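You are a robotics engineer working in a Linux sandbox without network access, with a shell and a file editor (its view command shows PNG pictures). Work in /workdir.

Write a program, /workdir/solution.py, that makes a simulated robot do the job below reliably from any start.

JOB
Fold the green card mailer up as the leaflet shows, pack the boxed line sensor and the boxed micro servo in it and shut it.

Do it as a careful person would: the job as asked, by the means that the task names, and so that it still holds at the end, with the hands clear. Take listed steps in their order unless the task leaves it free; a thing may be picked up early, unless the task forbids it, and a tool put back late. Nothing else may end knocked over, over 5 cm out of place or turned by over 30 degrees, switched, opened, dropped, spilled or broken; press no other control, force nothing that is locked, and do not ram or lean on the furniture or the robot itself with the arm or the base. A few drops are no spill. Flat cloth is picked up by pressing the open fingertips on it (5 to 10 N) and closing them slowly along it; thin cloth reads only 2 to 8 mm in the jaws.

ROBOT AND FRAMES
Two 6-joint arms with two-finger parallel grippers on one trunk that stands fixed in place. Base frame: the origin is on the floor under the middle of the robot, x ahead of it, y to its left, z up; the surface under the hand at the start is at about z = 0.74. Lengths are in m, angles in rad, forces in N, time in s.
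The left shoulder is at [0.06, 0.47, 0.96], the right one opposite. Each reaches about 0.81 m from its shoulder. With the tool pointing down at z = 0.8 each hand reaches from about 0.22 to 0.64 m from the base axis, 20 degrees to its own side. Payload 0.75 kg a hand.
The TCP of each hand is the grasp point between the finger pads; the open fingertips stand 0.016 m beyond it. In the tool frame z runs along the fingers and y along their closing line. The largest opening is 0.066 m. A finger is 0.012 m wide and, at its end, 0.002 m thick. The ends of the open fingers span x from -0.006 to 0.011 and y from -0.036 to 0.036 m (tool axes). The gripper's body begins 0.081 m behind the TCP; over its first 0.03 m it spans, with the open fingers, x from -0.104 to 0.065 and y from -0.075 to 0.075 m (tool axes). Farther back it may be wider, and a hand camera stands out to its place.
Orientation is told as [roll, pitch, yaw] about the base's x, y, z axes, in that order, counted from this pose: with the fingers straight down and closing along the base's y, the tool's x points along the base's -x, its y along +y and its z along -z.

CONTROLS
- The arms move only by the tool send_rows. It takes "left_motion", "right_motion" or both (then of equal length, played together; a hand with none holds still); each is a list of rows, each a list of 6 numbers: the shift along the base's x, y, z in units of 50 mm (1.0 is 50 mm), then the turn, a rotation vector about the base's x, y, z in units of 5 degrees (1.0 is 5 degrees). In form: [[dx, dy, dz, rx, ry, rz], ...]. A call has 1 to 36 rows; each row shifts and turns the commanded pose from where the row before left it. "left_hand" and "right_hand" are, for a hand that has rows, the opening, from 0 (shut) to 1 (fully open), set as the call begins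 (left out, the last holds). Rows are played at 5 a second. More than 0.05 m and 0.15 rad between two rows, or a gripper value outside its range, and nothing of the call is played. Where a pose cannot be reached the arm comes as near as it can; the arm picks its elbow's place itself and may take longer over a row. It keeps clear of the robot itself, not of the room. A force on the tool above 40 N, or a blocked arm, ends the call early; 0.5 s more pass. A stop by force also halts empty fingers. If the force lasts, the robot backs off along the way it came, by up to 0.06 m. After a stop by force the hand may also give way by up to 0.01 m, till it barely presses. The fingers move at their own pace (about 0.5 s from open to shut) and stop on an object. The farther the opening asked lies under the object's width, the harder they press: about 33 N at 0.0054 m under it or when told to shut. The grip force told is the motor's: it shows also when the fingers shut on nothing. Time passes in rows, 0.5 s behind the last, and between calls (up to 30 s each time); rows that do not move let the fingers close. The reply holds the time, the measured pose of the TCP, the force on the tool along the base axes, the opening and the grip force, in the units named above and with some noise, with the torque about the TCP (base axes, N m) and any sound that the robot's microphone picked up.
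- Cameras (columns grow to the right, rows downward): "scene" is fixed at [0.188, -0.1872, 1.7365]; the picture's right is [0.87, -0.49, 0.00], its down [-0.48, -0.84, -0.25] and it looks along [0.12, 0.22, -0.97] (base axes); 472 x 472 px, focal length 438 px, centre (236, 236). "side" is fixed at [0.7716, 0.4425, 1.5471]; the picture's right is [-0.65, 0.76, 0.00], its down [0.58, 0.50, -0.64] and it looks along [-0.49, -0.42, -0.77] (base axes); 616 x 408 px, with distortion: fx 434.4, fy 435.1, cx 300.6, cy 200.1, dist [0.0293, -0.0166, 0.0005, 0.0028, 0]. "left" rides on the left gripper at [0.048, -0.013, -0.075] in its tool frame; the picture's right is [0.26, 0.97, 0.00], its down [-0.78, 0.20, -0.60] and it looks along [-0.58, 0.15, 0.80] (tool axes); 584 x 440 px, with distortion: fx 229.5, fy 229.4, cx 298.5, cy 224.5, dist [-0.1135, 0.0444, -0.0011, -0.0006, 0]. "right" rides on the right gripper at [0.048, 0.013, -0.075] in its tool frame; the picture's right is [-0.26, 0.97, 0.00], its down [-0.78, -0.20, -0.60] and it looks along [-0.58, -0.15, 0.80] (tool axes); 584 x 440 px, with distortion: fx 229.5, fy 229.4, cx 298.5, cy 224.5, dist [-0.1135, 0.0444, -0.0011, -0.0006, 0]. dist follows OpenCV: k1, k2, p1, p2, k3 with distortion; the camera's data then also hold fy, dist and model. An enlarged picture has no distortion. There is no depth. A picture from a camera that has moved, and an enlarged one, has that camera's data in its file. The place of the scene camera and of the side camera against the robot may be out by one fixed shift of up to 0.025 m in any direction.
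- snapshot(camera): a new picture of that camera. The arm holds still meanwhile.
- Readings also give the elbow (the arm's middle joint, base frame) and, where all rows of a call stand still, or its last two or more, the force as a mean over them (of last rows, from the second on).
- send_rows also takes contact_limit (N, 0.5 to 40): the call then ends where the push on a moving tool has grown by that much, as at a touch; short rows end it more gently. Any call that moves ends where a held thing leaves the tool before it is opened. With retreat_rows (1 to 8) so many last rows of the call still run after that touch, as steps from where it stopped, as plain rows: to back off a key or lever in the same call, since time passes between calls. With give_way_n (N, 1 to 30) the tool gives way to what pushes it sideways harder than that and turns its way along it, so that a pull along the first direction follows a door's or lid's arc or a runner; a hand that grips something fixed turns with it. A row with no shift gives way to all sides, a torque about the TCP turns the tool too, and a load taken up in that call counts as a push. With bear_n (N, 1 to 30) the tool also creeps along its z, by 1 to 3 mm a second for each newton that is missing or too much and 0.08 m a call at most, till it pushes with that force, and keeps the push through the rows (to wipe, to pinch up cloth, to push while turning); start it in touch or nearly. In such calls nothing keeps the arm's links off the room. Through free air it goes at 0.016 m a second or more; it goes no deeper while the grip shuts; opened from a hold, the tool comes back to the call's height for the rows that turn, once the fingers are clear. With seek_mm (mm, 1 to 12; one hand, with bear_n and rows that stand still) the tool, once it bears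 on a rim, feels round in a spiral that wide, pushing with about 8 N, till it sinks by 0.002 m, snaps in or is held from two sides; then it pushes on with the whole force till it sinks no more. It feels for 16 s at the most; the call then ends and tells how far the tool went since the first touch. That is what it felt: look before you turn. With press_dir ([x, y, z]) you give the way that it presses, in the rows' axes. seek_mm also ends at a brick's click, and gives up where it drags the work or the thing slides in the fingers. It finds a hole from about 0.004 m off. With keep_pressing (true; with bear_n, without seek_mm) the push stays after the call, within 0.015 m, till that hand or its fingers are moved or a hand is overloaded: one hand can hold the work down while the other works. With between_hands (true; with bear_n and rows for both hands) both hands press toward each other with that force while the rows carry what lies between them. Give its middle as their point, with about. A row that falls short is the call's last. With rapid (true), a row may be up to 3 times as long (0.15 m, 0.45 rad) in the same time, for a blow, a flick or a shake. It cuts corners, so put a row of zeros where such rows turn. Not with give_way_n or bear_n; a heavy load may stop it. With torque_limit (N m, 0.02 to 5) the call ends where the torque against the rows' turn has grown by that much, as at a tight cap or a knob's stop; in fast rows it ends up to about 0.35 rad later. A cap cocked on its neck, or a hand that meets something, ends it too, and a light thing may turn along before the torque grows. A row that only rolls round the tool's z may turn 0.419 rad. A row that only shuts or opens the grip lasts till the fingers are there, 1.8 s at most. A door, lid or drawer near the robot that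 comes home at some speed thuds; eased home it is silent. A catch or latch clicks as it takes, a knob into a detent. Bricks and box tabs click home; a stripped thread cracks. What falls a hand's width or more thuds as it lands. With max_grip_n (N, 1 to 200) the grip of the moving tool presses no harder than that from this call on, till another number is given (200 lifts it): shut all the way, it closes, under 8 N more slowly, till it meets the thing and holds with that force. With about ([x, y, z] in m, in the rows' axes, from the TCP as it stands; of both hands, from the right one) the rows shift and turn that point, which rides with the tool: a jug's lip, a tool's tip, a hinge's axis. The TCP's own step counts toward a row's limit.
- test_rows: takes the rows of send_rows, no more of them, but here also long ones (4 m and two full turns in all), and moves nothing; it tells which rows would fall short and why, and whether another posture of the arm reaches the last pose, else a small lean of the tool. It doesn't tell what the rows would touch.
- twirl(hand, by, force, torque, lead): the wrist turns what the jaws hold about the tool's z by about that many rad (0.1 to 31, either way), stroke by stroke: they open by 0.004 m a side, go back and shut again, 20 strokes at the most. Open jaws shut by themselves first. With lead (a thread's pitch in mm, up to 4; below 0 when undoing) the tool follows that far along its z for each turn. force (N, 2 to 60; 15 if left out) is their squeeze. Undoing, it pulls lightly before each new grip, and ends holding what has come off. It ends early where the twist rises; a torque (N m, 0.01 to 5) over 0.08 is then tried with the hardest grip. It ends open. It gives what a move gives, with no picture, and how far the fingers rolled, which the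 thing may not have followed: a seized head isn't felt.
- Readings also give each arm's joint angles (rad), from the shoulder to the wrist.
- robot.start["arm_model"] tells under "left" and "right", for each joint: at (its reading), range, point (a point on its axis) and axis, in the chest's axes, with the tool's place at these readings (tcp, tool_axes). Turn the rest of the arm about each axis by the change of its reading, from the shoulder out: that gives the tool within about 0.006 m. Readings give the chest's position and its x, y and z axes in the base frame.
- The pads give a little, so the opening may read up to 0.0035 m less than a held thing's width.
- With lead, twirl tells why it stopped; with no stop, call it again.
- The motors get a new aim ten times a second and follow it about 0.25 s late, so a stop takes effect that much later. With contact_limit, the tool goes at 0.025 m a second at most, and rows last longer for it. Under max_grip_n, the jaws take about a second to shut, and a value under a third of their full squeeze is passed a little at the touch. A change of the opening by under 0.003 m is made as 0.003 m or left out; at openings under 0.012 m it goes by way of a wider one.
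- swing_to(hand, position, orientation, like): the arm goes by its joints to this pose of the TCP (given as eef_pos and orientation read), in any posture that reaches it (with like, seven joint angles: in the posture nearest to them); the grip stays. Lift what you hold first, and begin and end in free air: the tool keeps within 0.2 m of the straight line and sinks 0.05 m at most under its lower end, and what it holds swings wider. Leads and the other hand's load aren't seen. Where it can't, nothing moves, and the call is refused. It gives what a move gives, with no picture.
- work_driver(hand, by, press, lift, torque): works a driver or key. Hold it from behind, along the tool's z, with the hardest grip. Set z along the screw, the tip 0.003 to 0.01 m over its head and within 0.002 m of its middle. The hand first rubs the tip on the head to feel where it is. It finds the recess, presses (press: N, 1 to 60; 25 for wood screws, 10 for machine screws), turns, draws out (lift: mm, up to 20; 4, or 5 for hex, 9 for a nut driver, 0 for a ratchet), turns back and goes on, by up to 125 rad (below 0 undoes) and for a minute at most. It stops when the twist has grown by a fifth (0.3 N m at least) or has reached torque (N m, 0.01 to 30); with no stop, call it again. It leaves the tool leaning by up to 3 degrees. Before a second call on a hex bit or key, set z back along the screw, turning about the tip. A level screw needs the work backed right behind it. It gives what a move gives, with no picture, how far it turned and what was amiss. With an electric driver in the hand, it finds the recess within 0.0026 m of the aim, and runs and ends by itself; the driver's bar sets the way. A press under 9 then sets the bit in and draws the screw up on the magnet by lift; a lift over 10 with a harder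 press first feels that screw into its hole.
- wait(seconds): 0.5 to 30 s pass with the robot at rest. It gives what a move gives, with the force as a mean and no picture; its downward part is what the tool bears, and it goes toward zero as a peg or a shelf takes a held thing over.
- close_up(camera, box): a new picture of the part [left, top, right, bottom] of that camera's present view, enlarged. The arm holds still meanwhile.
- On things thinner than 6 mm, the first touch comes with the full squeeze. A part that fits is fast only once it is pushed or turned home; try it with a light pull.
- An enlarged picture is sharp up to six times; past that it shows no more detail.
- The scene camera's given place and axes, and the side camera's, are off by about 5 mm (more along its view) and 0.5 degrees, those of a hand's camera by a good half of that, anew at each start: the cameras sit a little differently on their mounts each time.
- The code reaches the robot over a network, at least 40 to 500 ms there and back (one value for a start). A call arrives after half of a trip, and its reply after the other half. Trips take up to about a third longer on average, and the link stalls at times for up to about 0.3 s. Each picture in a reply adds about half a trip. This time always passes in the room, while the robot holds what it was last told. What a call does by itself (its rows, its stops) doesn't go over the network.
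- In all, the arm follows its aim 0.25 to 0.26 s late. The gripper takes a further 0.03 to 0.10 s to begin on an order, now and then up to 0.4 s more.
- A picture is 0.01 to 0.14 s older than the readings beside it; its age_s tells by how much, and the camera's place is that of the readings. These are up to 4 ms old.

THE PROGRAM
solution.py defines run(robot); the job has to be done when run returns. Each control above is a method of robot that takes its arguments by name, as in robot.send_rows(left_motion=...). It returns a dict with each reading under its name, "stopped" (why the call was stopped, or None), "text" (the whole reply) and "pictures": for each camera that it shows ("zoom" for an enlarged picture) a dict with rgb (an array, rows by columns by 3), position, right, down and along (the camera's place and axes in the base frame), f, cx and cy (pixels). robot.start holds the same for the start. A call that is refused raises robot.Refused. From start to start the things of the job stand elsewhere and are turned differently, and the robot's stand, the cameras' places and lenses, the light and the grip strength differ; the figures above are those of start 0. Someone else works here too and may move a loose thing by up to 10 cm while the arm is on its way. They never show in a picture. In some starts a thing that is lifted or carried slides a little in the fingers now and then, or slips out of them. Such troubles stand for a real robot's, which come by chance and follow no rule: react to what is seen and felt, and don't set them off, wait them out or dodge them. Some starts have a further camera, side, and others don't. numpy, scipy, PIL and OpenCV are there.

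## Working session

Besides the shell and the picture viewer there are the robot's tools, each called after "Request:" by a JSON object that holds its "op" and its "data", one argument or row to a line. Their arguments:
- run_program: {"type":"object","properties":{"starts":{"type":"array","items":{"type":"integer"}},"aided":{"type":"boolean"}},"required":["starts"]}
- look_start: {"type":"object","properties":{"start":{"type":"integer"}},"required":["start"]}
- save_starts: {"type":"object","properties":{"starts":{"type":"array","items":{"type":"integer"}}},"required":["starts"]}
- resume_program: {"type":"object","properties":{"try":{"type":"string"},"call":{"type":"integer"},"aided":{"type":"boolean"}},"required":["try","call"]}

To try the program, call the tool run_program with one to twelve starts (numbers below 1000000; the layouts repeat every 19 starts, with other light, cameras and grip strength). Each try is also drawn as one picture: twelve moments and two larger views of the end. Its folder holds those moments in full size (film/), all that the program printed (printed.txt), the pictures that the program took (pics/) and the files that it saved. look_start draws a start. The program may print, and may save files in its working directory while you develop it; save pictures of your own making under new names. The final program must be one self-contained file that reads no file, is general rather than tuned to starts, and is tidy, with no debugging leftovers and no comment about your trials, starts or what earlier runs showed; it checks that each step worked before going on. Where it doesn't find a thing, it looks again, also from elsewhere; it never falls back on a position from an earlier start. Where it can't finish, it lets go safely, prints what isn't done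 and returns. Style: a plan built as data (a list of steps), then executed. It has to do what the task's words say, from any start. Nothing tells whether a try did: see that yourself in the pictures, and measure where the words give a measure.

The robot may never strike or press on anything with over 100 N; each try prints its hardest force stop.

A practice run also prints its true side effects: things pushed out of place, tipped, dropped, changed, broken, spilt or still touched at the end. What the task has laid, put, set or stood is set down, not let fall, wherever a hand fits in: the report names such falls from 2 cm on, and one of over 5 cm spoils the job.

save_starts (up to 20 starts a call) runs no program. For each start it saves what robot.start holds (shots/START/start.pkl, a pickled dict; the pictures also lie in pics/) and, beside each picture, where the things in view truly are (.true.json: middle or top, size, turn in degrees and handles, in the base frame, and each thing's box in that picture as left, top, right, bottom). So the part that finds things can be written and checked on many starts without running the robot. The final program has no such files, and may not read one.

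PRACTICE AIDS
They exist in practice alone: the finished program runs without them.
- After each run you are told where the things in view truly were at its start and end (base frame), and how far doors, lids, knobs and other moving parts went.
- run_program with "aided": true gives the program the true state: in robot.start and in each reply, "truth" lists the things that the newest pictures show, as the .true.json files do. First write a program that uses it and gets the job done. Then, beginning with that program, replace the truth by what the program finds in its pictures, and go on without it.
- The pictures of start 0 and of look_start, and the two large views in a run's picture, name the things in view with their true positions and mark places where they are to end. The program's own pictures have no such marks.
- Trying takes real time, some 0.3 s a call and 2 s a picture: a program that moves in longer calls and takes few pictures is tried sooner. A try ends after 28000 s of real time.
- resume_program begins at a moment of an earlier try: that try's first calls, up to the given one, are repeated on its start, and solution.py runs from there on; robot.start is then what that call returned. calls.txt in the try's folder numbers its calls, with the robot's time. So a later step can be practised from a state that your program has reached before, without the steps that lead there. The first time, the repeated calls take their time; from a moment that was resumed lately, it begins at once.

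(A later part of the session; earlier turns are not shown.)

```bash
cd /workdir/f; cat g_moves.py
```

```text
# ---------------------------------------------------------------------------------------------------- manoeuvres

FRONT_HINGE, BACK_HINGE = np.array([-54, 0, HALF_CARD]), np.array([54.1, 0, HALF_CARD])
SIDE_HINGE, WALL_HEIGHT, LID_LENGTH = np.array([0, 93.3, HALF_CARD]), 59, 104.4
ON_FLAP = leaning(0, -33, 180)
ON_FLOOR = leaning(-14, -17, 270)
INTO_TRAY = leaning(-14, 0, 270)


def pad(point, axes, finger, gap, push=(0, 0, 0)):
    """The waypoint that puts the tip of one finger (+1 or -1 along the tool's y) at the point."""
    return Waypoint(np.array(point, float) - finger * gap / 2 * axes[:, 1], axes, push)


def on_arc(hinge, flat, angle, radius, behind=0.0, raised=Z):
    """A point just behind a panel that has turned from the direction flat towards raised, and its direction."""
    c, s = cos_sin(angle)
    return hinge + radius * (c * flat + s * raised) + behind * (s * flat - c * raised), c * flat + s * raised


def sweep(waypoint_at, start, end, count=4):
    return [waypoint_at(*values) for values in np.linspace(start, end, count + 1)[1:]]


def pin(u, v, axes, force):
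    """Set the fingertips on flat card, then press."""
    return [((u, v, 5), axes), ((u, v, 5), axes, (0, 0, -force))]


def raise_wing(site):
    """Roll a wing up by friction on one finger pad, to get a handle on the blank."""
    hinge, length, force = np.array([177, 81.85, HALF_CARD]), 50.45, (10, 12, 8)[site.attempt % 3]
    axes, on_lid, start = leaning(0, 14, 90), leaning(-25, -22, 90), max(site.bend('wing'), 0)
    edge, outward = on_arc(hinge, V, start, length, 1.5 if start < 8 else 5)

    def beside(out, up, push=(0, 0, 0)):
        return pad(edge + out * V + up * Z, axes, 1, FULL_GAP, push)

    def rolled(angle, squeeze, dip=0):
        point, direction = on_arc(hinge, V, angle, length - 0.6 * dip, 1.2 if start < 8 else 4)
        return pad(point, leaning(-dip, 14, 90), 1, FULL_GAP, -squeeze * direction)

    site.approach([beside(3, 87)], [((174, -45, 80), on_lid)], FULL_GAP, 0)
    site.move(100, [beside(3, 15)], [((174, -45, 18), on_lid)], trim=True, rest=1)
    site.move(100, [beside(3, 7)], [((174, -45, 10), on_lid)], trim=True, rest=1)
    site.move(30, [beside(3, 0, -4 * Z * (start < 8))], pin(174, -45, on_lid, 24), rest=1)
    braced = ((174, -45, 5), on_lid, (0, force / 2, -24))
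    site.move(20, [beside(0, 0, -force * outward - 2 * Z)], [braced], rest=1)
    lift = [rolled(angle, force) for angle in range(10, 51, 10) if angle > start]
    site.move(40, lift + [rolled(62, 7, 3), rolled(75, 4, 6), rolled(90, 2, 8), rolled(104, 0.5, 10)],
              [braced] * len(lift) + pin(174, -45, on_lid, 20)[1:], rest=1)
    site.move(100, [pad((174, 100, 58), axes, 1, FULL_GAP), pad((160, 130, 66), axes, 1, FULL_GAP), ((130, 180, 110), axes)],
              [((174, -45, 8), on_lid), ((174, -45, 50), on_lid), ((150, -90, 90), on_lid)])


def on_wing(front, back, wing, slew=0, depth=28):
    """The hand on the wing, with the blank turned up about the front crease and the lid about the back crease."""
    point, axes = on_panel('left wing', {'back': back, 'left wing': wing}, (180, 81.85 + depth, 0),
                           turn(Z, -slew) @ frame(-V, Z))
    tilt = turn(V, -front)
    return Waypoint(FRONT_HINGE + tilt @ (point - FRONT_HINGE), tilt @ axes)


def cranking(hinge, front, back, wing, slew, pull, drive):
    tip, axes, _ = on_wing(front, back, wing, slew)
    outward = unit((tip - hinge) * (1, 0, 1))
    return Waypoint(tip, axes, pull * outward + drive * np.cross(outward, V))


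def crease_walls(site):
    """With the wing as a handle, crank the blank about the front crease and then about the back crease."""
    wing, on_front, on_base = min(44, site.bend('wing')), leaning(0, -40, 180), leaning(-28, -14, 180)
    front, back = partial(cranking, FRONT_HINGE), partial(cranking, BACK_HINGE, 0)
    far = on_wing(0, 0, wing, 0, 90)
    site.approach([far._replace(tip=far.tip + 20 * Z)], [((-76, -60, 110), on_front), ((-76, 0, 45), on_front)], 27, 0)
    site.move(150, [on_wing(0, 0, wing, 0, 66)], [((-76, 0, 14), on_front)], trim=True, rest=1)
    site.move(60, [on_wing(0, 0, wing)], pin(-76, 0, on_front, 20), rest=1)
    site.move(100, [on_wing(0, 0, wing)], gap=0, rest=3)
    if not 0.5 < site.arm.gap < 5:
        raise Setback('the wing is not between the fingers')
    site.move(100, sweep(front, (0, 0, wing, 0, 0, 0), (25, 12, 25, 0, 2, 1)))
    site.move(150, sweep(front, (25, 12, 25, 0, 2, 1), (70, 10, 15, 0, 3, 1)), rest=2)
    site.move(150, sweep(front, (70, 10, 15, 0, 3, 1), (30, 8, 25, 0, 0, 0)))
    site.move(100, [on_wing(30, 8, 25)] * 2 + sweep(on_wing, (30, 8, 25), (0, 8, 30), 3),
              [((-76, 0, 8), on_front), ((-76, -15, 50), on_front), ((-50, -30, 60), leaning(-8, -8, 180)),
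               ((-18, -40, 50), on_base), ((-18, -40, 14), on_base)], rest=1)
    site.move(50, hold=pin(-18, -40, on_base, 24), rest=1)
    site.move(100, sweep(back, (8, 30, 0, 0, 0), (28, 25, 4, 3, 1.5), 2) + sweep(back, (28, 25, 4, 3, 1.5), (55, 18, 10, 3, 1), 3))
    site.move(100, sweep(back, (55, 18, 10, 3, 1), (110, 10, 24, 2, 1.2), 5), rest=1)
    site.move(100, sweep(back, (110, 10, 24, 2, 1.2), (110, -20, 24, 2, 1.2), 3), rest=1)  # straightens the wing again
    site.rig.wait(3)
    site.move(120, sweep(back, (110, -20, 24, 2, 1.2), (95, 3, 20, 1, 0.5), 2) + sweep(back, (95, 3, 20, 1, 0.5), (60, 3, 15, 0, 0)))
    site.move(100, [on_wing(0, 60, 3, 15)], gap=33, rest=2)
    site.move(150, [on_wing(0, 60, 3, 15, 80), on_wing(0, 60, 3, 15, 120)],
              [((-18, -40, 10), on_base), ((-25, -70, 70), on_base)])


def behind_lid(angle, radius, v, rise, lean, twist):
    """Shut fingers that reach in from the side and lie against the outside of the back wall or the lid."""
    up = on_arc(0, U, angle - twist, 0)[1]
    out = np.cross(V, up)
    (c, s), (c2, s2) = cos_sin(rise), cos_sin(lean)
    return Waypoint(on_arc(BACK_HINGE + v * V, U, angle, radius, 3)[0], frame(-(c2 * (c * V + s * up) + s2 * out), -out))


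def set_back_wall(site):
    """Push the back wall far past upright and hold it there, so that it springs back to upright."""
    start = np.clip(site.bend('back') - 5, 40, 74)
    pressing = behind_lid(140, 52, 45, 50, 15, 50).axes

    def on_wall(angle, radius, force=0):
        return Waypoint(on_arc(BACK_HINGE + 45 * V, U, angle, radius, 3.5)[0], pressing, force * np.array([-0.3, 0, -1]))

    site.approach([behind_lid(start, 125, 215, 26, 7, 0)], [((0, -190, 60), ON_FLAP)], 0, FULL_GAP)
    site.move(150, [behind_lid(start - 2, 115, 165, 26, 7, 0)], [((0, -182, 14), ON_FLAP)], trim=True, rest=1)
    site.move(100, [behind_lid(start - 1, 112, 120, 26, 7, 0), behind_lid(start, 112, 68, 26, 7, 0)],
              pin(0, -182, ON_FLAP, 16), rest=1)
    site.move(100, sweep(behind_lid, (start, 112, 68, 26, 7, 0), (105, 110, 50, 35, 20, 15), 5)
              + sweep(behind_lid, (105, 110, 50, 35, 20, 15), (128, 105, 45, 45, 15, 35), 3), rest=1)
    site.move(80, [on_wall(131, 80), on_wall(135, 52, 2)], rest=1)
    site.move(40, [on_wall(142, 52, 6), on_wall(152, 52, 14)], rest=2)
    site.rig.wait(12)
    site.move(100, [on_wall(138, 52, 2), on_wall(128, 75), behind_lid(112, 105, 50, 38, 20, 20)]
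              + sweep(behind_lid, (112, 105, 50, 38, 20, 20), (76, 105, 55, 25, 12, 0), 3))
    site.move(150, [behind_lid(76, 105, 170, 25, 12, 0), behind_lid(76, 115, 215, 25, 12, 0)],
              [((0, -182, 8), ON_FLAP), ((0, -190, 60), ON_FLAP)])


def set_front_wall(site):
    """The same for the front wall, with the pad of one finger."""
    gap, v, upright, start, on_flap = 50, -55, leaning(0, 12, 180), site.bend('front'), leaning(0, -40, 180)
    before = np.array([-62 - WALL_HEIGHT * cos_sin(start)[0], v, 12 if start < 50 else 30])

    def on_wall(angle, du, down=0, inward=0, radius=50):
        point = on_arc(FRONT_HINGE + v * V, -U, angle, radius, 1.5)[0]
        return pad(point, leaning(du, 16, 180), 1, gap, (inward, 0, -down))

    site.approach([((-50, 150, 130), leaning(0, 20, 180)), pad(before * (1, 1, 0) + (0, 40, 95), upright, 1, gap)],
                  [((0, -180, 60), on_flap)], gap, FULL_GAP)
    site.move(100, [pad(before + 45 * Z, upright, 1, gap)], [((0, -166, 14), on_flap)], trim=True, rest=1)
    site.move(100, [pad(before + 20 * Z, upright, 1, gap), pad(before, upright, 1, gap)], pin(0, -166, on_flap, 19), rest=1)
    rising = [before + 9 * U, (-95, v, 26), (-78, v, 42)] if start < 50 else []
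    site.move(50, [pad(point, upright, 1, gap) for point in rising] + [on_wall(90, -8, 0, 2.5)], rest=1)
    site.job.follow({'front': 85})
    site.move(50, [on_wall(110, -12, 1, 2.5), on_wall(130, -16, 2.5, 2), on_wall(142, -20, 6, 2), on_wall(152, -20, 14, 4)], rest=2)
    site.rig.wait(12)
    site.move(100, sweep(on_wall, (150, -20), (80, -8)) + [on_wall(82, -8, radius=90), ((-70, 40, 120), leaning(-11, 16, 180))],
              pin(0, -166, on_flap, 19)[1:] * 4 + [((0, -166, 8), on_flap), ((-15, -205, 70), on_flap)])


def set_ear(end, site):
    """Bend an ear far inwards with the slanted fingertips, low down so that its wall stays upright."""
    name, sign, on_floor = f'left {end} ear', 1 if end == 'back' else -1, INTO_TRAY
    angles = (-62, -25, 10, 45, 75, 100, 125, 150)
    leans = (-10, -12, -18, -25, -31, -31, -31, -31) if end == 'back' else (-4, -9, -12, -10, -6, -2, 2, 4)

    def on_ear(angle, force=0.0):
        axes = leaning(np.interp(angle, angles, leans), np.interp(angle, (-25, 45), (54, 48)) if end == 'back' else 48, 30)
        wall = np.interp(angle, (75, 150), (88, 84))
        point, panel = on_panel(name, {end: wall, name: angle}, (sign * 67, 127.9, 0))
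        behind = -panel[:, 2]
        margin = HALF_CARD + 4.85 * abs(behind @ axes[:, 0]) + 1.3 * abs(behind @ axes[:, 1])
        return Waypoint(point + margin * behind, axes, -force * behind)

    start = np.clip(site.bend(f'{end} ear') - 30, -62, 50)
    first = on_ear(start)
    clear = first.tip + (20, 3, 0) if end == 'back' else first.tip + (-5, 10, 0)
    outside = clear + (sign * 8, 45, 8)
    site.approach([(outside + (0, 25, 50), first.axes)],
                  [((-30, -170, 130), leaning(-10, -10, 240)), ((-12, -35, 90), on_floor)], 0, 50)
    site.move(120, [(outside, first.axes)], [((-2, -35, 14), on_floor)], trim=True, rest=1)
    site.move(60, [(clear, first.axes)], pin(-2, -35, on_floor, 20))
    site.move(60, [first] + [on_ear(angle, 0.7) for angle in angles if angle > start + 10], rest=1)
    site.make_up(on_ear(150, 0.7))
    site.rig.wait(10)
    last = on_ear(98)
    site.move(80, [on_ear(120), last, (last.tip + 35 * V, last.axes)])
    site.move(150, [((0, 150, 40), leaning(-10, 48, 30)), ((-10, 190, 80), leaning(-10, 48, 30))],
              [((-2, -35, 8), on_floor), ((-12, -42, 95), on_floor), ((-28, -100, 150), on_floor)])


def nudge_front_wall(site):
    """Folding the ears lets the front wall sink outwards a little: push it upright again."""
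    axes = leaning(-11, 28, 90)
    site.approach([((-70, 150, 150), axes), ((-88, 60, 85), axes)],
                  [((-30, -170, 160), leaning(-10, -10, 240)), ((-8, -38, 100), INTO_TRAY)], 0, 40)
    site.move(120, [((-84, 55, 48), axes)], [((2, -38, 14), INTO_TRAY)], trim=True, rest=1)
    site.move(60, hold=pin(2, -38, INTO_TRAY, 15))
    site.move(40, [((-63, 55, 48), axes)], rest=3)
    site.move(150, [((-75, 55, 50), axes), ((-80, 70, 100), axes), ((-70, 160, 160), axes)],
              [((2, -38, 14), INTO_TRAY), ((-12, -45, 100), INTO_TRAY), ((-25, -110, 160), INTO_TRAY)])


def raise_side(site):
    """Get a fingertip under a side flap, lift it upright, and break the crease at the top of the outer wall."""
    edge, force, axes, steep = 216.9, (6, 8, 5)[site.attempt % 3], leaning(0, 14, 270), leaning(-12, 24, 270)

    def at(v, z, push=(0, 0, 0)):
        return pad((0, v, z), axes, -1, FULL_GAP, push)

    def braced(side_push, down=20):
        return [((0, -33, 5), ON_FLOOR, (0, side_push, -down))]

    def under(angle, radius, inward, drive, du=0, dv=14, gap=FULL_GAP):
        point, direction = on_arc(SIDE_HINGE, V, angle, radius, 1.5)
        return pad(point, leaning(du, dv, 270), -1, gap, drive * np.cross(U, direction) - inward * direction)

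    def above_top(angle, drive):
        point, direction = on_arc(SIDE_HINGE + WALL_HEIGHT * Z, V, 90 + angle, 29, 1.5)
        return pad(point, steep, -1, 50, drive * np.cross(U, direction))

    site.approach([((-10, 210, 150), leaning(-5, 10, 280)), at(edge + 3, 57)],
                  [((-20, -170, 170), leaning(-10, -10, 260)), ((-14, -33, 95), ON_FLOOR)], FULL_GAP, 0)
    site.move(100, [at(edge + 3, 15)], [((0, -33, 18), ON_FLOOR)], trim=True, rest=1)
    site.move(100, [at(edge + 3, 7)], [((0, -33, 10), ON_FLOOR)], trim=True, rest=1)
    site.move(30, [at(edge + 3, 0, (0, 0, -4))], pin(0, -33, ON_FLOOR, 20), rest=1)
    site.move(20, [at(edge, 0, (0, -force, -2))], braced(force / 2), rest=1)
    site.move(20, [at(edge - 1.5, 15, (0, -force, 0))], rest=4)
    site.move(40, [at(edge + 6, 15), at(edge + 5, 5), at(edge + 3, 0, (0, 0, -3))], braced(0), rest=1)
    site.move(20, [at(edge - 4, 0, (0, -2, 0))], braced(2))
    site.move(7, [at(edge - 4, 0, (0, -2, 6))], rest=1)  # lightens the fingertip till it slides under the edge
    site.move(40, [under(5, 121, 2.5, 1), under(15, 120, 2.5, 1.3), under(25, 119, 2, 1.3), under(35, 118, 1, 1)], rest=1)
    site.move(100, [under(50, 112, 0, 0.5, -4), under(65, 104, 0, 0.5, -8, 16), under(80, 95, 0, 1, -12, 20, 60),
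                    under(90, 90, 0, 1.5, -12, 24, 50)], gap=50, rest=1)
    site.move(40, [above_top(10, 3), above_top(25, 5)], braced(3), rest=1)
    site.move(40, [above_top(40, 4), above_top(55, 3)], braced(1), rest=1)
    site.move(120, [above_top(20, 0), under(80, 105, 0, 0, -12, 20, 50), under(62, 135, 0, 0, -12, 18, 50),
                    pad((-3, 165, 140), leaning(-14, 18, 270), 1, 48)], braced(0, 16))
    site.move(150, [((-20, 230, 170), leaning(-8, 10, 290))],
              [((0, -33, 8), ON_FLOOR), ((-14, -40, 100), ON_FLOOR), ((-25, -110, 160), ON_FLOOR)])


def roll_side(site):
    """Roll the inner wall over the ears with one finger, then squeeze the double wall between both. The tabs reach
    their slots only if the ears lie low, so the other hand holds the back wall upright meanwhile."""
    axes, on_lid = INTO_TRAY, leaning(28, -50, 330)
    overhead = [((-20, -170, 170), leaning(-10, -10, 260)), ((-14, -33, 95), ON_FLOOR)]
    round_the_wing = [((10, -210, 170), leaning(0, -40, 320)), ((105, -185, 125), on_lid), ((108, -78, 85), on_lid)]
    outer, curl = site.bend('outer'), site.bend('top') + site.bend('inner')

    def by_curl(*values):
        return np.interp(curl, (27, 50, 70, 100), values)

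    def inner_finger(v, z, dv, gap=48):
        return pad((-3, v, z), leaning(-14, dv, 270 + 0.4 * dv), 1, gap)

    top_crease = on_arc(SIDE_HINGE, V, outer, WALL_HEIGHT)[0]
    _, v, z = on_arc(top_crease, V, outer + curl, by_curl(46, 36, 33, 0))[0]
    z, over, wider = by_curl(z, z, z, 70), by_curl(90, 77, 73, 69), by_curl(0, 0, 4, 16)
    gap = 48 + wider
    site.approach([((-10, 230, 170), leaning(-8, 12, 280)), inner_finger(v + 28, 130, 18, gap)], overhead, gap, 0)
    site.move(150, [inner_finger(v + 28, z, 19, gap)], [((0, -33, 14), ON_FLOOR)], trim=True, rest=1)
    site.move(50, hold=pin(0, -33, ON_FLOOR, 16))
    site.move(70, [inner_finger(v - 10, z + 3, 22, gap), inner_finger(min(108, v - 15), over + 4, 20 + wider / 4, gap),
                   inner_finger(77 - wider, over, 16 + wider / 2, gap)], rest=1)
    site.move(50, [inner_finger(60 - wider, (over + 68) / 2, 12 + wider / 2, gap)])
    site.move(50, [inner_finger(52, by_curl(68, 68, 66, 56), 7)], gap=48, rest=1)
    site.move(120, hold=[((0, -33, 8), ON_FLOOR), ((-12, -42, 80), ON_FLOOR), ((-15, -100, 140), ON_FLOOR)])
    site.move(200, hold=round_the_wing[:2], by_joints=True)
    site.move(120, hold=round_the_wing[2:], trim=True, rest=1)
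    site.move(50, hold=[((62, -78, 85), on_lid)], rest=2)
    site.move(50, [inner_finger(52, 46, 2)], rest=1)
    site.move(50, [inner_finger(58, 28, 0, 38)], gap=38, rest=1)
    site.move(40, [((-3, 82, 26), axes, -Z), ((-3, 83, 12), axes, -3 * Z)], gap=27, rest=2)
    for _ in range(3):
        site.move(50, [((-3, 88, 12), axes, -Z)], gap=0, rest=5)
        if site.arm.gap < 12:
            break
        site.move(50, [((-3, 84, 8), axes, -3 * Z)], gap=24, rest=2)
    site.move(50, [((-3, 88, 12), axes, -Z)], gap=0, rest=3, max_grip_n=5)
    site.move(20, [((-3, 88, 5), axes, -7 * Z)], rest=4)  # strokes the inner wall down, its tabs into the slots
    site.move(150, hold=round_the_wing[:0:-1])
    site.move(200, hold=round_the_wing[:1] + overhead[:1] + [((-14, -45, 110), ON_FLOOR)], by_joints=True)
    site.move(120, hold=[((0, -40, 14), ON_FLOOR)])
    site.move(50, hold=pin(0, -40, ON_FLOOR, 12))
    site.move(50, [((-3, 90, 12), axes)], gap=30, rest=2, max_grip_n=FULL_GRIP)
    site.move(50, [((-3, 104, 20), leaning(-14, 5, 270))], gap=FULL_GAP, rest=1)
    site.move(100, [((-18, 108, 100), leaning(-14, 8, 270)), ((-20, 170, 150), leaning(-14, 8, 280))])
    site.move(150, hold=[((0, -40, 8), ON_FLOOR), ((-14, -45, 100), ON_FLOOR), ((-25, -110, 160), ON_FLOOR)])


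def seat_tabs(site):
    """Press on top of the double wall until its two tabs click into the base."""
    axes = leaning(-14, 6, 0)
    site.approach([((-12, 110, 110), axes)], gap=0)
    site.move(100, [((-2, 86, 72), axes)], trim=True, rest=1)
    site.move(30, [((0, 86, 62), axes), ((0, 86, 62), axes, -(18 + 2 * site.attempt) * Z)], rest=2)
    site.move(100, [((0, 86, 66), axes), ((-15, 110, 120), axes)])


def grasp_axes(hand, pose):
    """Closing across the part, whichever way round is easier on the wrist."""
    def strain(axes):
        joints = joints_for(hand, np.r_[pose[:2], 90], axes)
        return np.inf if joints is None else abs(joints[5] + 0.9)

    return min((turn(Z, pose[2] + half) @ INTO_TRAY for half in (0, 180)), key=strain)


def pick_up(job, part):
    """Find a part, look at it again from close by, and grip it. Returns the hand and the part's pose."""
    rig, pose = job.rig, job.locate(part)
    hand = 'left' if pose[1] > 0 else 'right'
    for _ in range(3):
        axes = grasp_axes(hand, pose)
        rig.move({hand: [(np.r_[pose[:2], 75] + 62 * axes[:, 0], axes)]}, 220, {hand: FULL_GAP}, rest=1, by_joints=True)
        guess, pose = pose, find_part(rig.look(hand), part, pose, 110)
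        if pose is None:
            raise Setback(f'the {part.name} is no longer there')
        if np.linalg.norm((pose - guess)[:2]) < 15:
            break
    job.parts[part], axes = pose, grasp_axes(hand, pose)
    rig.move({hand: [(np.r_[pose[:2], 45], axes), (np.r_[pose[:2], 30], axes)]}, 120, trim=True, rest=1)
    rig.move({hand: [(np.r_[pose[:2], 6], axes)]}, 50, rest=1)
    rig.move({hand: [(np.r_[pose[:2], 6], axes)]}, 50, {hand: 0}, rest=5, max_grip_n=25)
    if abs(rig.arms[hand].gap - part.size[1] + 1) > 3.5:
        raise Setback(f'the {part.name} is not between the fingers')
    return hand, pose


def put_down(rig, hand, part, point, axes):
    rig.move({hand: [(point + 8 * Z, axes, -Z)]}, 60, rest=2, carrying=True)
    rig.move({hand: [(point + 9 * Z, axes)]}, 60, {hand: part.size[1] + 10}, rest=2, max_grip_n=FULL_GRIP)
    rig.move({hand: [(point + 45 * Z, axes)]}, 120)


def set_aside(part, site):
    """Carry a part, just above the bench, out of the way of the flaps and the hands."""
    hand, pose = pick_up(site.job, part)
    axes, place = site.rig.arms[hand].pose()[1], np.array([np.clip(pose[0], 370, 400), 375 * SIGN[hand], 0])
    site.rig.move({hand: [(np.r_[pose[:2], 15], axes), (place + 15 * Z, axes)]}, 100, carrying=True)
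    put_down(site.rig, hand, part, place - 3 * Z, axes)
    site.job.locate(part)


def pack(part, site):
    """Lay a part in its half of the tray, lengthwise from front to back."""
    job, rig = site.job, site.rig
    hand, pose = pick_up(job, part)
    site, v, axes = Site(job, hand, 0), part.berth * SIGN[hand], INTO_TRAY
    gripped = rig.arms[hand].pose()[1]
    rig.move({hand: [(np.r_[pose[:2], 95], gripped)]}, 120, carrying=True)
    site.move(150, [((-15, 160, 100), axes), ((-10, v, 100), axes), ((-2, v, 80), axes)], trim=True, rest=1, carrying=True)
    site.move(60, [((1, v, 40), axes)], carrying=True)
    berth = site.place(((2, v, 0), axes), hand)
    put_down(rig, hand, part, berth.tip, berth.axes)
    site.move(150, [((-12, v, 100), axes), ((-30, 160, 140), axes)])


def set_wing(site):
    """Push a wing of the upright lid round with one finger, then squeeze it against the lid between both."""
    job, gap, on_floor = site.job, 60, leaning(-14, -14, 270)
    lane = SIGN[site.hand] * job.lane() + 4
    start, drive = site.bend('wing'), 3 if site.bend('wing') < 20 else 1

    def side_on(slew):
        return turn(Z, slew) @ leaning(0, 54, 0)

    def on_wing_at(angle, slew, force=0.0, u=58, radius=39):
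        point, direction = on_arc(np.array([u, 81.85, 112]), V, angle, radius, 1.5, -U)
        return pad(point, side_on(slew), -1, gap, force * np.cross(Z, direction))

    site.approach([((60, 230, 150), side_on(0)), ((110, 210, 125), side_on(0))],
                  [((-40, -190, 150), leaning(-10, -10, 240)), ((-24, lane, 100), on_floor)], gap, 0)
    site.move(120, [pad((100, 165, 112), side_on(0), -1, gap)], [((-2, lane, 28), on_floor)], trim=True, rest=1)
    site.move(50, [on_wing_at(-25, -8, 0, 68)], pin(-2, lane, on_floor, 20))
    site.move(40, [on_wing_at(0, -6, 0.5), on_wing_at(25, 0, drive, 52)], rest=int(start < 20))
    site.move(60, [on_wing_at(50, 0, 1, 52), on_wing_at(75, 0, 1, 54), on_wing_at(100, -4, 1), on_wing_at(132, -10, 1, 60, 40)], rest=1)
    corner = np.array([55, 49, 112])
    site.move(50, [(corner + (4, 2, 0), side_on(-10))], gap=40, rest=1)
    site.move(50, [(corner, side_on(-10))], gap=23, rest=2)
    site.rig.wait(10)
    site.move(80, [(corner, side_on(-10))], gap=50, rest=1)
    site.move(80, [(corner + (-10, 75, 10), side_on(-10))])
    site.move(150, [((20, 160, 130), side_on(-10)), ((-10, 200, 140), side_on(-10))],
              [((-2, lane, 8), on_floor), ((-26, lane, 95), on_floor), ((-60, -60, 120), on_floor)])


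LID_HINGE = on_arc(BACK_HINGE, U, 85, WALL_HEIGHT)[0]
ON_LEDGE = leaning(8, -42, 90)
TO_LEDGE = [((-30, -220, 150), leaning(0, -30, 150)), ((0, -100, 110), ON_LEDGE)]
OFF_LEDGE = [((0, -90, 62), ON_LEDGE), ((0, -91, 78), ON_LEDGE), ((0, -130, 115), ON_LEDGE)]


def over_lid(tip_forward):
    return turn(V, -tip_forward) @ leaning(0, np.interp(tip_forward, (0, 30), (31, 8)), 0)


def hold_ledge(site, work):
    """Pin the tray by the top of its far side wall, clear of the lid's way."""
    ledge = np.array([0, -90, 62])
    site.move(100, work, [(ledge + 26 * Z, ON_LEDGE), (ledge + 16 * Z, ON_LEDGE)], trim=True, rest=1)
    for _ in range(3):
        site.move(40, hold=[(ledge + 6 * Z, ON_LEDGE)], trim=True, rest=1)
        site.move(25, hold=[(ledge, ON_LEDGE), (ledge, ON_LEDGE, -14 * Z)], rest=2)
        if np.abs(site.holding_at() - ledge)[1:].max() < 3.5:
            return
        site.move(50, hold=[(ledge + 18 * Z, ON_LEDGE)], rest=1)
    raise Setback('the fingertips miss the top of the side wall')


def crease_tuck(site):
    """Take the tuck flap in the fork of the fingers from above and turn it forwards."""
    crease = on_arc(LID_HINGE, -U, 98, LID_LENGTH)[0]
    edge = on_panel('tuck', site.job.fold, (271, 0, 0))[0]

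    def fork(angle, radius=12):
        return Waypoint(on_arc(crease, Z, max(angle - 8, 0), radius, 0, -U)[0], over_lid(angle))

    site.approach([((-20, 170, 250), over_lid(15)), (edge + (0, 10, 40), over_lid(0))], TO_LEDGE, 60, 0)
    hold_ledge(site, [(edge + 14 * Z, over_lid(0))])
    site.move(80, [fork(0)])
    site.move(50, [fork(0), fork(12), fork(40)], gap=7, rest=1)
    site.move(80, [fork(65), fork(88)], rest=3)
    site.move(100, [fork(65), fork(40)])
    site.move(100, [fork(40, 70)], gap=24, rest=1)
    site.move(150, [fork(40, 85), ((-20, 150, 240), over_lid(20))], OFF_LEDGE)


def shut_lid(site):
    """Grip the corner of lid and tuck flap, swing it down so that the flap goes in behind the front wall, and press."""
    gap, wide, bent = 40, 62, 116

    def on_tuck(angle, radius, force=0.0, lid=0):
        axes = over_lid(np.interp(angle, (20, 65), (10, 0)))
        point, panel = on_panel('tuck', {'back': 85, 'lid': lid, 'tuck': angle}, (217.4 + radius, 0, -HALF_CARD))
        return pad(point - 2 * np.cross(V, axes[:, 1]), axes, -1, wide, force * panel[:, 2])

    def on_corner(ajar, tip_forward, push):
        axes, (corner, along_lid) = over_lid(tip_forward), on_arc(LID_HINGE, -U, ajar, LID_LENGTH)
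        along_tuck, across = on_arc(0, -U, ajar - bent, 0)[1], axes[:, 1]
        out_of_lid, out_of_tuck = np.cross(V, along_lid), np.cross(V, along_tuck)
        reach = gap * across - HALF_CARD * (out_of_lid - out_of_tuck)
        down_lid = np.linalg.solve(np.column_stack([-along_lid, -along_tuck])[[0, 2]], reach[[0, 2]])[0]
        return pad(corner - down_lid * along_lid + HALF_CARD * out_of_lid - 2 * np.cross(V, across), axes, 1, gap, push)

    def on_lid(ajar, radius, tip_forward, force):
        point, along_lid = on_arc(LID_HINGE, -U, ajar, radius, -3.5)
        return pad(point, over_lid(tip_forward), 1, gap, -force * np.cross(V, along_lid))

    start = site.bend('tuck')
    site.approach([((-20, 170, 250), over_lid(15)), ((45, 10, 255), over_lid(10))], TO_LEDGE, wide, 0)
    hold_ledge(site, [on_tuck(start - 25, 52)])
    site.move(50, [on_tuck(start, 42), on_tuck(65, 42, 1.5, 3), on_tuck(90, 42, 2, 5), on_tuck(106, 42, 2, 5)], rest=1)
    site.move(50, [on_corner(86, 0, (0, 0, -2))], gap=gap, rest=1)
    site.move(50, [on_corner(70, 0, (-1, 0, -3)), on_corner(55, 6, (-0.5, 0, -3.5)), on_corner(40, 20, (0, 0, -3)),
                   on_corner(30, 29, (0.5, 0, -3)), on_corner(20, 36, (0.5, 0, -3))], rest=1)
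    site.move(50, [on_corner(14, 38, (0.5, 0, -3))], rest=1)
    site.move(50, [on_lid(12, 80, 10, 2)], rest=1)
    site.move(50, [on_lid(6, 84, 3, 2.5), on_lid(0, 86, 0, 6)], rest=1)
    site.rig.wait(12)
    site.move(80, [((-50, 0, 70), over_lid(0)), ((-50, 40, 130), over_lid(0))], rest=2)
    site.move(100, hold=OFF_LEDGE)


def drag_blank(job, goal):
    """Slide the blank with the fingertips of both hands pressed on panels that lie flat."""
    spots = [(0, 182)]
    if max(job.fold['back'], job.fold['left wing']) < 15:
        spots += [(40, 135), (85, 110), (165, 70)]
    stages = np.linspace(job.pose, goal, 5)

    def track(hand, spot):
        return np.array([turn(Z, pose[2]) @ (spot[0], SIGN[hand] * spot[1], 5) + (*pose[:2], 0) for pose in stages])

    def comfort(pair):
        left, right = (track(hand, spot) for hand, spot in zip(HANDS, pair))
        x = np.r_[left[:, 0], right[:, 0]]
        return min(x.min() - 270, 540 - x.max(), (left - right)[:, 1].min() - 190, 50) + 0.1 * (pair[0][1] + pair[1][1])

    pair = max(((a, b) for a in spots for b in spots), key=comfort)
    paths = {}
    for hand, spot in zip(HANDS, pair):
        points, axes = track(hand, spot), mirrored((Z, leaning(-6, 25, 0)), hand).axes
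        push = 3 * unit(points[-1] - points[0] + 1e-6) - 7 * Z
        paths[hand] = [Waypoint(point, turn(Z, pose[2] - stages[2][2]) @ axes, push) for point, pose in zip(points, stages)]

    def at(stage, height, push=0 * Z):
        return {hand: [(path[stage].tip + height * Z, path[stage].axes, push)] for hand, path in paths.items()}

    job.rig.move(at(0, 75), 200, dict.fromkeys(HANDS, 0), by_joints=True)
    job.glance()
    job.rig.move(at(0, 9), 100, trim=True, rest=1)
    job.rig.move(at(0, 0), 50)
    job.rig.move(at(0, 0, -7 * Z), 50)
    job.rig.move({hand: path[1:] for hand, path in paths.items()}, 50, rest=2)
    job.pose = np.array(goal, float)
    job.rig.move(at(-1, 3), 50)
    job.rig.move(at(-1, 75), 120)


def carry_tray(job, goal):
    """Slide the tray by its front wall."""
    site, axes = Site(job, None, 0), leaning(-6, 14, 0)
    point = on_arc(FRONT_HINGE + 22 * V, -U, job.fold['front'], 25)[0]
    site.approach([((-60, 150, 170), axes), (point + (-8, 18, 75), axes)], gap=30)
    site.move(100, [(point + (-4, 10, 45), axes)], trim=True, rest=1)
    site.move(80, [(point, axes)])
    site.move(80, [(point, axes)], gap=0, rest=3)
    stages = np.linspace(job.pose, goal, 4)[1:]
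    for job.pose in stages:
        site.move(80, [(point + Z, axes)])
    site.move(80, [(point, axes)], gap=30, rest=2)
    site.move(120, [(point + (-8, 18, 75), axes), ((-60, 150, 170), axes)])
```

```bash
cd /workdir/f; cat c_vision.py b_model.py
```

```text
# ---------------------------------------------------------------------------------------------------- seeing

class Camera(namedtuple('Camera', 'eye axes f centre')):
    """A pinhole camera; the columns of axes are the picture's right, its down and the line of sight."""

    @classmethod
    def of(cls, picture):
        return cls(np.array(picture['position']) * 1000 - BENCH,
                   np.column_stack([picture['right'], picture['down'], picture['along']]),
                   picture['f'], np.array([picture['cx'], picture['cy']]))

    def depth(self, points):
        return (points - self.eye) @ self.axes[:, 2]

    def range(self):
        """Roughly how far away the bench is in the middle of the picture."""
        return self.eye[2] / max(-self.axes[2, 2], 0.7)

    def across(self, points):
        return (points - self.eye) @ self.axes[:, :2]

    def project(self, points):
        return self.centre + self.f * self.across(points) / np.maximum(self.depth(points), 10)[..., None]

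    def from_mailer(self, pose):
        """The same camera in the frame of a mailer at (x, y, yaw)."""
        back = turn(Z, -pose[2])
        return self._replace(eye=back @ (self.eye - (*pose[:2], 0)), axes=back @ self.axes)

    def nudged(self, change, pivot):
        """The camera turned by change[3:] (rad) about a pivot and shifted by change[:3]."""
        turned = rot(change[3:])
        return self._replace(eye=pivot + turned @ (self.eye - pivot) + change[:3], axes=turned @ self.axes)


class View:
    """A picture sorted into green card, things that are surely not the card, and the rest."""
    SHRINK = 3

    def __init__(self, camera, rgb):
        self.camera = camera
        self.rgb = cv2.GaussianBlur(rgb.astype(np.float32), (0, 0), 0.8)
        red, green, blue = cv2.split(self.rgb)
        card = (green > 1.1 * red + 4) & (green > 1.1 * blue + 3)
        clear = (red > 95) & (red > 0.97 * green)
        vote = card.astype(np.float32) - clear
        self.layers = cv2.merge([(red - green) / (red + green + 30), vote])
        self.votes = cv2.resize(vote, None, fx=1 / self.SHRINK, fy=1 / self.SHRINK, interpolation=cv2.INTER_AREA)

    def cover(self, camera, polygons):
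        """A mask, in the size of votes, of what these polygons hide."""
        mask = np.zeros(self.votes.shape, np.uint8)
        for polygon in polygons:
            pixels = (camera.project(polygon) / self.SHRINK - 0.5).clip(-2000, 2000)
            cv2.fillPoly(mask, [np.int32(pixels * 16)], 1, shift=4)
        return mask

    def overlap(self, pose, polygons):
        """The area (mm2) of card less that of other things within the mailer's silhouette."""
        cell = self.SHRINK * self.camera.range() / self.camera.f
        return float(np.vdot(self.votes, self.cover(self.camera.from_mailer(pose), polygons))) * cell ** 2

    def edges(self, camera, placed, reach, panels=range(len(NAMES))):
        """Look for the rim of the panels within reach (mm) of where it should show."""
        chosen = np.isin(RIM.owner, panels)
        owner, local, along, out, cut = (column[chosen] for column in RIM)
        place = carried(placed, owner, local)
        along, out = (np.einsum('nij,nj->ni', placed[0][owner], way) for way in (along, out))
        face, sight = placed[0][owner][:, :, 2], camera.eye - place
        across = np.cross(along, sight)
        across *= (np.sign((across * out).sum(1)) / np.linalg.norm(across, axis=1))[:, None]
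        layer = HALF_CARD * np.sign(np.where(cut, (face * sight).sum(1), (face * across).sum(1)))
        place, local = place + layer[:, None] * face, local + np.outer(layer, Z)
        before = card_on_rays(placed, camera.eye, place)
        before[owner, np.arange(len(owner))] = np.nan
        beyond, within = (np.isfinite(card_on_rays(placed, camera.eye, place + step * across)).any(0) for step in (2, -3))
        shows_cut = cut & ((out * sight).sum(1) > 0.35 * np.linalg.norm(sight, axis=1))
        shows_cut &= panel_at(local + 5 * RIM.out[chosen]) < 0
        pixel, scale = camera.project(place), camera.f / np.maximum(camera.depth(place), 10)
        usable = ~(before > 3).any(0) & within & (shows_cut | ~beyond) & (camera.depth(place) > 30)
        usable &= ((pixel > 3) & (pixel < np.array(self.rgb.shape[1::-1]) - 3)).all(1)
        if not usable.any():
            return Edges(owner[:0], local[:0], pixel[:0], scale[:0], owner[:0])
        owner, local, place, along, across, pixel, scale = (
            column[usable] for column in (owner, local, place, along, across, pixel, scale))
        normal = (camera.project(place + 0.1 * along) - pixel)[:, ::-1] * (1, -1)
        normal *= (np.sign((normal * (camera.project(place + across) - pixel)).sum(1))
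                   / (np.linalg.norm(normal, axis=1) + 1e-9))[:, None]
        shift, verdict = self.steps(pixel, normal, reach * scale + 0.5)
        return Edges(owner, local, normal / scale[:, None], ((pixel * normal).sum(1) + shift) / scale, verdict)

    def steps(self, pixel, normal, reach):
        """Along each normal, the step from green to another colour: its offset, and 1, -1 (none) or 0 (can't tell)."""
        half = int(min(reach.max(), 40)) + 4
        offsets = np.arange(-half, half + 1)
        line = np.float32(pixel[:, None] + offsets[:, None] * normal[:, None] - 0.5)
        warmth, vote = cv2.split(cv2.remap(self.layers, line, None, cv2.INTER_LINEAR, borderMode=cv2.BORDER_REPLICATE))
        rise = warmth[:, 2:] - warmth[:, :-2]
        distance = np.abs(offsets[3:-3]) / reach[:, None]
        peak = (rise[:, 2:-2] >= rise[:, 1:-3]) & (rise[:, 2:-2] >= rise[:, 3:-1]) & (rise[:, 2:-2] > 0.045)
        merit = np.where(peak & (vote[:, :-6] > 0.5) & (distance <= 1), rise[:, 2:-2] * (1 - distance / 2), 0)
        rows, best = np.arange(len(pixel)), merit.argmax(1) + 2
        a, b, c = (rise[rows, best + k] for k in (-1, 0, 1))
        shift = offsets[best + 1] + (0.5 * (a - c) / np.minimum(a - 2 * b + c, -1e-4)).clip(-1, 1)
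        plain = np.abs(vote[:, half - 3:half + 4]).mean(1) > 0.7
        return shift, np.where(merit.max(1) > 0, 1, -plain.astype(int))


class Edges(namedtuple('Edges', 'owner local normal found verdict')):
    """Rim points with the picture lines on which they were found."""

    def misfit(self, camera, placed):
        """How far (mm) the points that were found lie from their lines."""
        off = (camera.project(carried(placed, self.owner, self.local)) * self.normal).sum(1) - self.found
        return off[self.verdict > 0]


def side_rolled(fold, side):
    return fold[f'{side} outer'] > 75 and fold[f'{side} top'] + fold[f'{side} inner'] > 155


def outlines(fold):
    return np.split(carried(fold_up(fold), CORNER_OWNER, CORNERS), CORNER_SPLITS)


class Tracker:
    """Fits the hinged model of the mailer to a set of views."""
    RANGES = {'front': (-4, 110), 'back': (-4, 110), 'lid': (-12, 100), 'tuck': (-8, 125), 'outer': (-4, 100),
              'top': (-4, 100), 'inner': (-4, 112), 'ear': (-48, 112), 'wing': (-16, 112)}
    EDGE_WORTH = 20

    def __init__(self, views, pose, fold):
        self.views, self.pose, self.fold = views, np.array(pose, float), dict(fold)

    def open_to_view(self, panels):
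        """Those of the panels that are not shut in a side wall."""
        hidden = [f'{side} {end} ear' for side in HANDS for end in ('front', 'back') if side_rolled(self.fold, side)]
        return [index for index in panels if NAMES[index] not in hidden]

    def overlap(self, pose, polygons):
        return sum(view.overlap(pose, polygons) for view in self.views)

    def edges(self, fold, reach, panels=range(len(NAMES))):
        placed, panels = fold_up(fold), self.open_to_view(panels)
        return [view.edges(view.camera.from_mailer(self.pose), placed, reach, panels) for view in self.views]

    def search(self):
        """Try the whole reach of the arms."""
        grid = [(x, y, yaw) for x in range(250, 520, 30) for y in range(-210, 240, 30) for yaw in range(-48, 49, 16)]
        self.pose = max(grid, key=partial(self.overlap, polygons=outlines(self.fold)))
        self.slide(16)

    def slide(self, step=6):
        self.pose = climb(partial(self.overlap, polygons=outlines(self.fold)), self.pose, (step, step, step / 2), 2)

    def scan(self, crease, by_edges, inertia=0.6):
        """Try one crease through its whole range."""
        family = hanging_on(crease)

        def score(angle):
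            fold = {**self.fold, crease: angle}
            value = self.overlap(self.pose, outlines(fold)) - inertia * abs(angle - self.fold[crease])
            if by_edges:
                value += self.EDGE_WORTH * sum(edges.verdict.sum() for edges in self.edges(fold, 1.8, family))
            return value

        self.fold[crease] = max([self.fold[crease], *range(*self.RANGES[crease.split()[-1]], 4)], key=score)

    def refine(self, reaches, creases=CREASES):
        spread = np.array([10, 10, 4] + [1.5 if name.endswith('top') else 6 for name in creases])
        for reach in reaches:
            found = self.edges(self.fold, reach)

            def moved(x):
                return self.pose + x[:3], {**self.fold, **{name: self.fold[name] + d for name, d in zip(creases, x[3:])}}

            def misfit(x):
                pose, fold = moved(x)
                placed = fold_up(fold)
                return np.concatenate([edges.misfit(view.camera.from_mailer(pose), placed)
                                       for view, edges in zip(self.views, found)]) / 1.5

            self.pose, self.fold = moved(least_squares(misfit, spread, [reach / 5] * 2)[0])

    def tally(self):
        """For each panel, at how many rim points an edge shows, and at how many it plainly does not."""
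        found = self.edges(self.fold, 1.8)
        owner, verdict = (np.concatenate([getattr(edges, part) for edges in found]) for part in ('owner', 'verdict'))
        return (np.bincount(owner[verdict == sign], minlength=len(NAMES)) for sign in (1, -1))

    def quality(self):
        hits, misses = self.tally()
        return hits.sum() / (hits.sum() + misses.sum() + 10)

    def fit(self, changed=()):
        """Fit pose and creases; those named may have changed by any amount. Returns the share of the rim that fits."""
        self.slide()
        for _ in range(2):
            for crease in changed:
                self.scan(crease, by_edges=False)
            self.slide(3)
        self.refine((8, 5, 3))
        for again in range(2):
            hits, misses = self.tally()
            doubtful = [name for name, hit, miss in zip(CREASES, hits[1:], misses[1:])
                        if miss > 0.5 * hit + 2 or (name in changed and not again)]
            for crease in doubtful:
                self.scan(crease, True, 0.6 if crease in changed else 4)
            self.refine((4, 2.5) if doubtful else (2.5,))
            if not doubtful:
                break
        return self.quality()


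def sight_blank(view, pose, spread):
    """Measure a camera's place against the flat blank: the camera in its frame, a pivot, and the covariance."""
    camera = view.camera.from_mailer(pose)
    pivot = camera.eye + camera.range() * camera.axes[:, 2]
    placed, change = fold_up({}), np.zeros(6)
    for reach in (14, 9, 6, 4, 2.5, 1.5):
        edges = view.edges(camera.nudged(change, pivot), placed, reach)
        if (edges.verdict > 0).sum() < 40:
            return None
        change, covariance = least_squares(lambda x: edges.misfit(camera.nudged(x, pivot), placed) / 0.5, spread,
                                           (1000, 2 * reach, reach / 2, reach / 2))
    if (edges.verdict < 0).sum() > 0.3 * (edges.verdict > 0).sum():
        return None
    return camera.nudged(change, pivot), pivot, covariance


Part = namedtuple('Part', 'name size colour berth')
SERVO = Part('boxed micro servo', (58, 36, 17), 'blue', 37)
SENSOR = Part('boxed line sensor', (72, 44, 16), 'orange', -33)


def find_part(view, part, centre, span, cell=1.5):
    """The (x, y, yaw) of a boxed part that lies within span of the centre, or None."""
    length, width, height = part.size
    ticks = np.arange(-span - length, span + length, cell)
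    x, y = np.meshgrid(centre[0] + ticks, centre[1] + ticks)
    pixels = np.float32(view.camera.project(np.dstack([x, y, np.full_like(x, height / 2 + 1)])) - 0.5)
    red, green, blue = cv2.split(cv2.remap(view.rgb, pixels, None, cv2.INTER_LINEAR) + 8)
    tint, warm = np.log(red / blue), (red > green) & (green > blue) & (red > 100)
    bench = np.where(warm, tint, np.median(tint[warm]) if warm.any() else 0.7)
    bench = cv2.medianBlur(np.uint8((bench * 100).clip(0, 255)), 2 * int(75 / cell) + 1) / 100
    if part.colour == 'blue':
        coloured = np.float32((blue > 1.3 * red) & (blue > 1.15 * green) & (blue > 70))
    else:
        excess = np.float32((tint - bench.clip(0, min(np.median(bench), 0.95) + 0.15)) * (red > 1.15 * green) * (red > 85))
        strongest = cv2.dilate(cv2.blur(excess, (int(8 / cell),) * 2), np.ones((int(100 / cell),) * 2))
        coloured = ((excess - np.maximum(0.05, 0.4 * strongest - 0.07)) / 0.15).clip(0, 1)
    coloured = cv2.morphologyEx(coloured, cv2.MORPH_CLOSE, np.ones((int(8 / cell),) * 2))
    label = (tint < 0.5 * bench) & (np.minimum(red, blue) > 0.8 * green) & (green > 110)
    label &= cv2.blur(coloured, (int(24 / cell),) * 2) > 0.04
    evidence = np.where(np.maximum(np.maximum(red, green), blue) < 60, 0, np.maximum(coloured, 0.8 * label) - 0.35)
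    density = cv2.blur(coloured, (int(width / cell),) * 2) * cv2.dilate(np.float32(label), np.ones((int(24 / cell),) * 2))
    density[np.maximum(abs(x - centre[0]), abs(y - centre[1])) > span] = 0
    if density.max() < 0.08:
        return None
    corners = np.array([(1, 1), (1, -1), (-1, -1), (-1, 1)]) * (length, width) / 2

    def score(pose):
        outline = (corners @ turn(Z, pose[2])[:2, :2].T + pose[:2] - (x[0, 0], y[0, 0])) / cell
        mask = cv2.fillPoly(np.zeros(x.shape, np.uint8), [np.int32(outline * 16)], 1, shift=4)
        return cv2.mean(evidence, mask)[0]

    seed = density.argmax()
    pose = max((climb(score, (x.flat[seed], y.flat[seed], yaw), (8, 8, 12), 3) for yaw in (0, 45, 90, 135)), key=score)
    return pose if score(pose) > 0.1 else None


# ---------------------------------------------------------------------------------------------------- the mailer

HALF_CARD = 1.5
Panel = namedtuple('Panel', 'parent hinge axis outline')


def blank():
    """The panels of the flat blank, each after the panel it hangs on."""
    def whole(half):
        return half + [(u, -v) for u, v in reversed(half)]

    notch = [(-113.4 + 11 * c, 11.2 * s) for c, s in map(cos_sin, (15, 45, 70, 90))]
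    ear = [(57.6, 89.9), (57.6, 135.8), (61.8, 140.3), (95.5, 140.2), (109.8, 115), (111.2, 89.9)]
    wing = [(116.5, 81.85), (117.7, 90.7), (121.6, 99.2), (128, 107.6), (137, 116.3), (149, 125.1), (160.8, 132.3),
            (193.5, 132.3), (212.2, 81.85)]
    tuck = [(217.4, 77.7), (249, 77.7), (257.2, 76), (264.8, 70.9), (269.2, 64.1), (270.9, 55.8)]
    panels = {'base': (None, 0 * U, U, whole([(-54, 93.3), (54.1, 93.3)])),
              'front': ('base', -54 * U, V, whole(notch + [(-113.4, 91.2), (-54, 91.2)])),
              'back': ('base', 54.1 * U, -V, whole([(54.1, 91.2), (114.3, 91.2)])),
              'lid': ('back', 113 * U, -V, whole([(113, 83.3), (218.8, 83.3)])),
              'tuck': ('lid', 217.4 * U, -V, whole(tuck))}
    for side, sign in SIGN.items():
        for name, parent, hinge, outline in (
                ('outer', 'base', 93.3, [(-55.6, 93.3), (-55.6, 153.8), (55.6, 153.8), (55.6, 93.3)]),
                ('top', f'{side} outer', 152.3, [(-51.5, 152.3), (-51.5, 159.2), (51.5, 159.2), (51.5, 152.3)]),
                ('inner', f'{side} top', 159.15, [(-51.4, 159.2), (-48.4, 216.9), (48.4, 216.9), (51.4, 159.2)]),
                ('front ear', 'front', 89.9, [(-u, v) for u, v in ear]),
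                ('back ear', 'back', 89.9, ear),
                ('wing', 'lid', 81.85, wing)):
            panels[f'{side} {name}'] = (parent, sign * hinge * V, sign * U, [(u, sign * v) for u, v in outline])
    return {name: Panel(parent, hinge, axis, np.array([(u, v, 0.0) for u, v in outline]))
            for name, (parent, hinge, axis, outline) in panels.items()}


PANELS = blank()
NAMES = list(PANELS)
CREASES = NAMES[1:]
CORNERS = np.vstack([panel.outline for panel in PANELS.values()])
CORNER_OWNER = np.repeat(np.arange(len(NAMES)), [len(panel.outline) for panel in PANELS.values()])
CORNER_SPLITS = np.flatnonzero(np.diff(CORNER_OWNER)) + 1
CHART_ORIGIN, CHART_SCALE = np.array([-130, -230]), 2


def chart():
    """A raster of the flat blank that tells which panel lies where (-1: none)."""
    owner = np.full((920, 840), -1, np.int16)
    for index, panel in enumerate(PANELS.values()):
        cv2.fillPoly(owner, [np.int32(np.round((panel.outline[:, :2] - CHART_ORIGIN) * CHART_SCALE))], index)
    return owner


CHART = chart()


def panel_at(points):
    cell = np.round((points[..., :2] - CHART_ORIGIN) * CHART_SCALE).clip(0, np.array(CHART.shape[::-1]) - 1).astype(int)
    return CHART[cell[..., 1], cell[..., 0]]


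def rim(pitch=4.0):
    """Points along the panels' outlines: owner, place, direction, outward normal, and whether it is a cut edge."""
    rows = []
    for index, panel in enumerate(PANELS.values()):
        for a, b in zip(panel.outline, np.roll(panel.outline, -1, 0)):
            along = unit(b - a)
            out = np.cross(along, Z) * np.sign(cv2.contourArea(np.float32(panel.outline[:, :2]), True))
            count = max(1, int((np.linalg.norm(b - a) - 2) / pitch))
            for point in a + np.outer((np.arange(count) + 0.5) / count, b - a):
                at_tab = abs(point[1]) > 216 and 15 < abs(point[0]) < 41
                if not at_tab:
                    rows.append((index, point, along, out, panel_at(point + out) < 0))
    return namedtuple('Rim', 'owner point along out cut')(*map(np.array, zip(*rows)))


RIM = rim()


def hanging_on(name):
    """The indices of a panel and of all that move with it."""
    family = [name]
    for other, panel in PANELS.items():
        if panel.parent in family:
            family.append(other)
    return [NAMES.index(member) for member in family]


def fold_up(fold):
    """Rotation and shift of every panel in the mailer's frame, for the given crease angles."""
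    placed = {'base': (np.eye(3), HALF_CARD * Z)}
    for name in CREASES:
        parent, hinge, axis, _ = PANELS[name]
        (axes, shift), bend = placed[parent], turn(axis, fold.get(name, 0))
        placed[name] = (axes @ bend, shift + axes @ (hinge - bend @ hinge))
    return tuple(map(np.array, zip(*placed.values())))


def carried(placed, owner, points):
    """Where points of the flat blank get to with their panels."""
    return np.einsum('nij,nj->ni', placed[0][owner], points) + placed[1][owner]


def on_panel(name, fold, point, axes=np.eye(3)):
    turned, shift = (part[NAMES.index(name)] for part in fold_up(fold))
    return turned @ point + shift, turned @ axes


def card_on_rays(placed, eye, points):
    """For each panel and each ray from the eye through a point: how far before the point it is hit (nan: missed)."""
    axes, shift = placed
    start = np.einsum('kij,ki->kj', axes, eye - shift)[:, None]
    ray = (points - eye) @ axes
    share = -start[..., 2] / np.where(np.abs(ray[..., 2]) < 1e-6, 1e-6, ray[..., 2])
    hit = (share > 0) & (panel_at(start + share[..., None] * ray) == np.arange(len(NAMES))[:, None])
    return np.where(hit, (1 - share) * np.linalg.norm(points - eye, axis=1), np.nan)
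```

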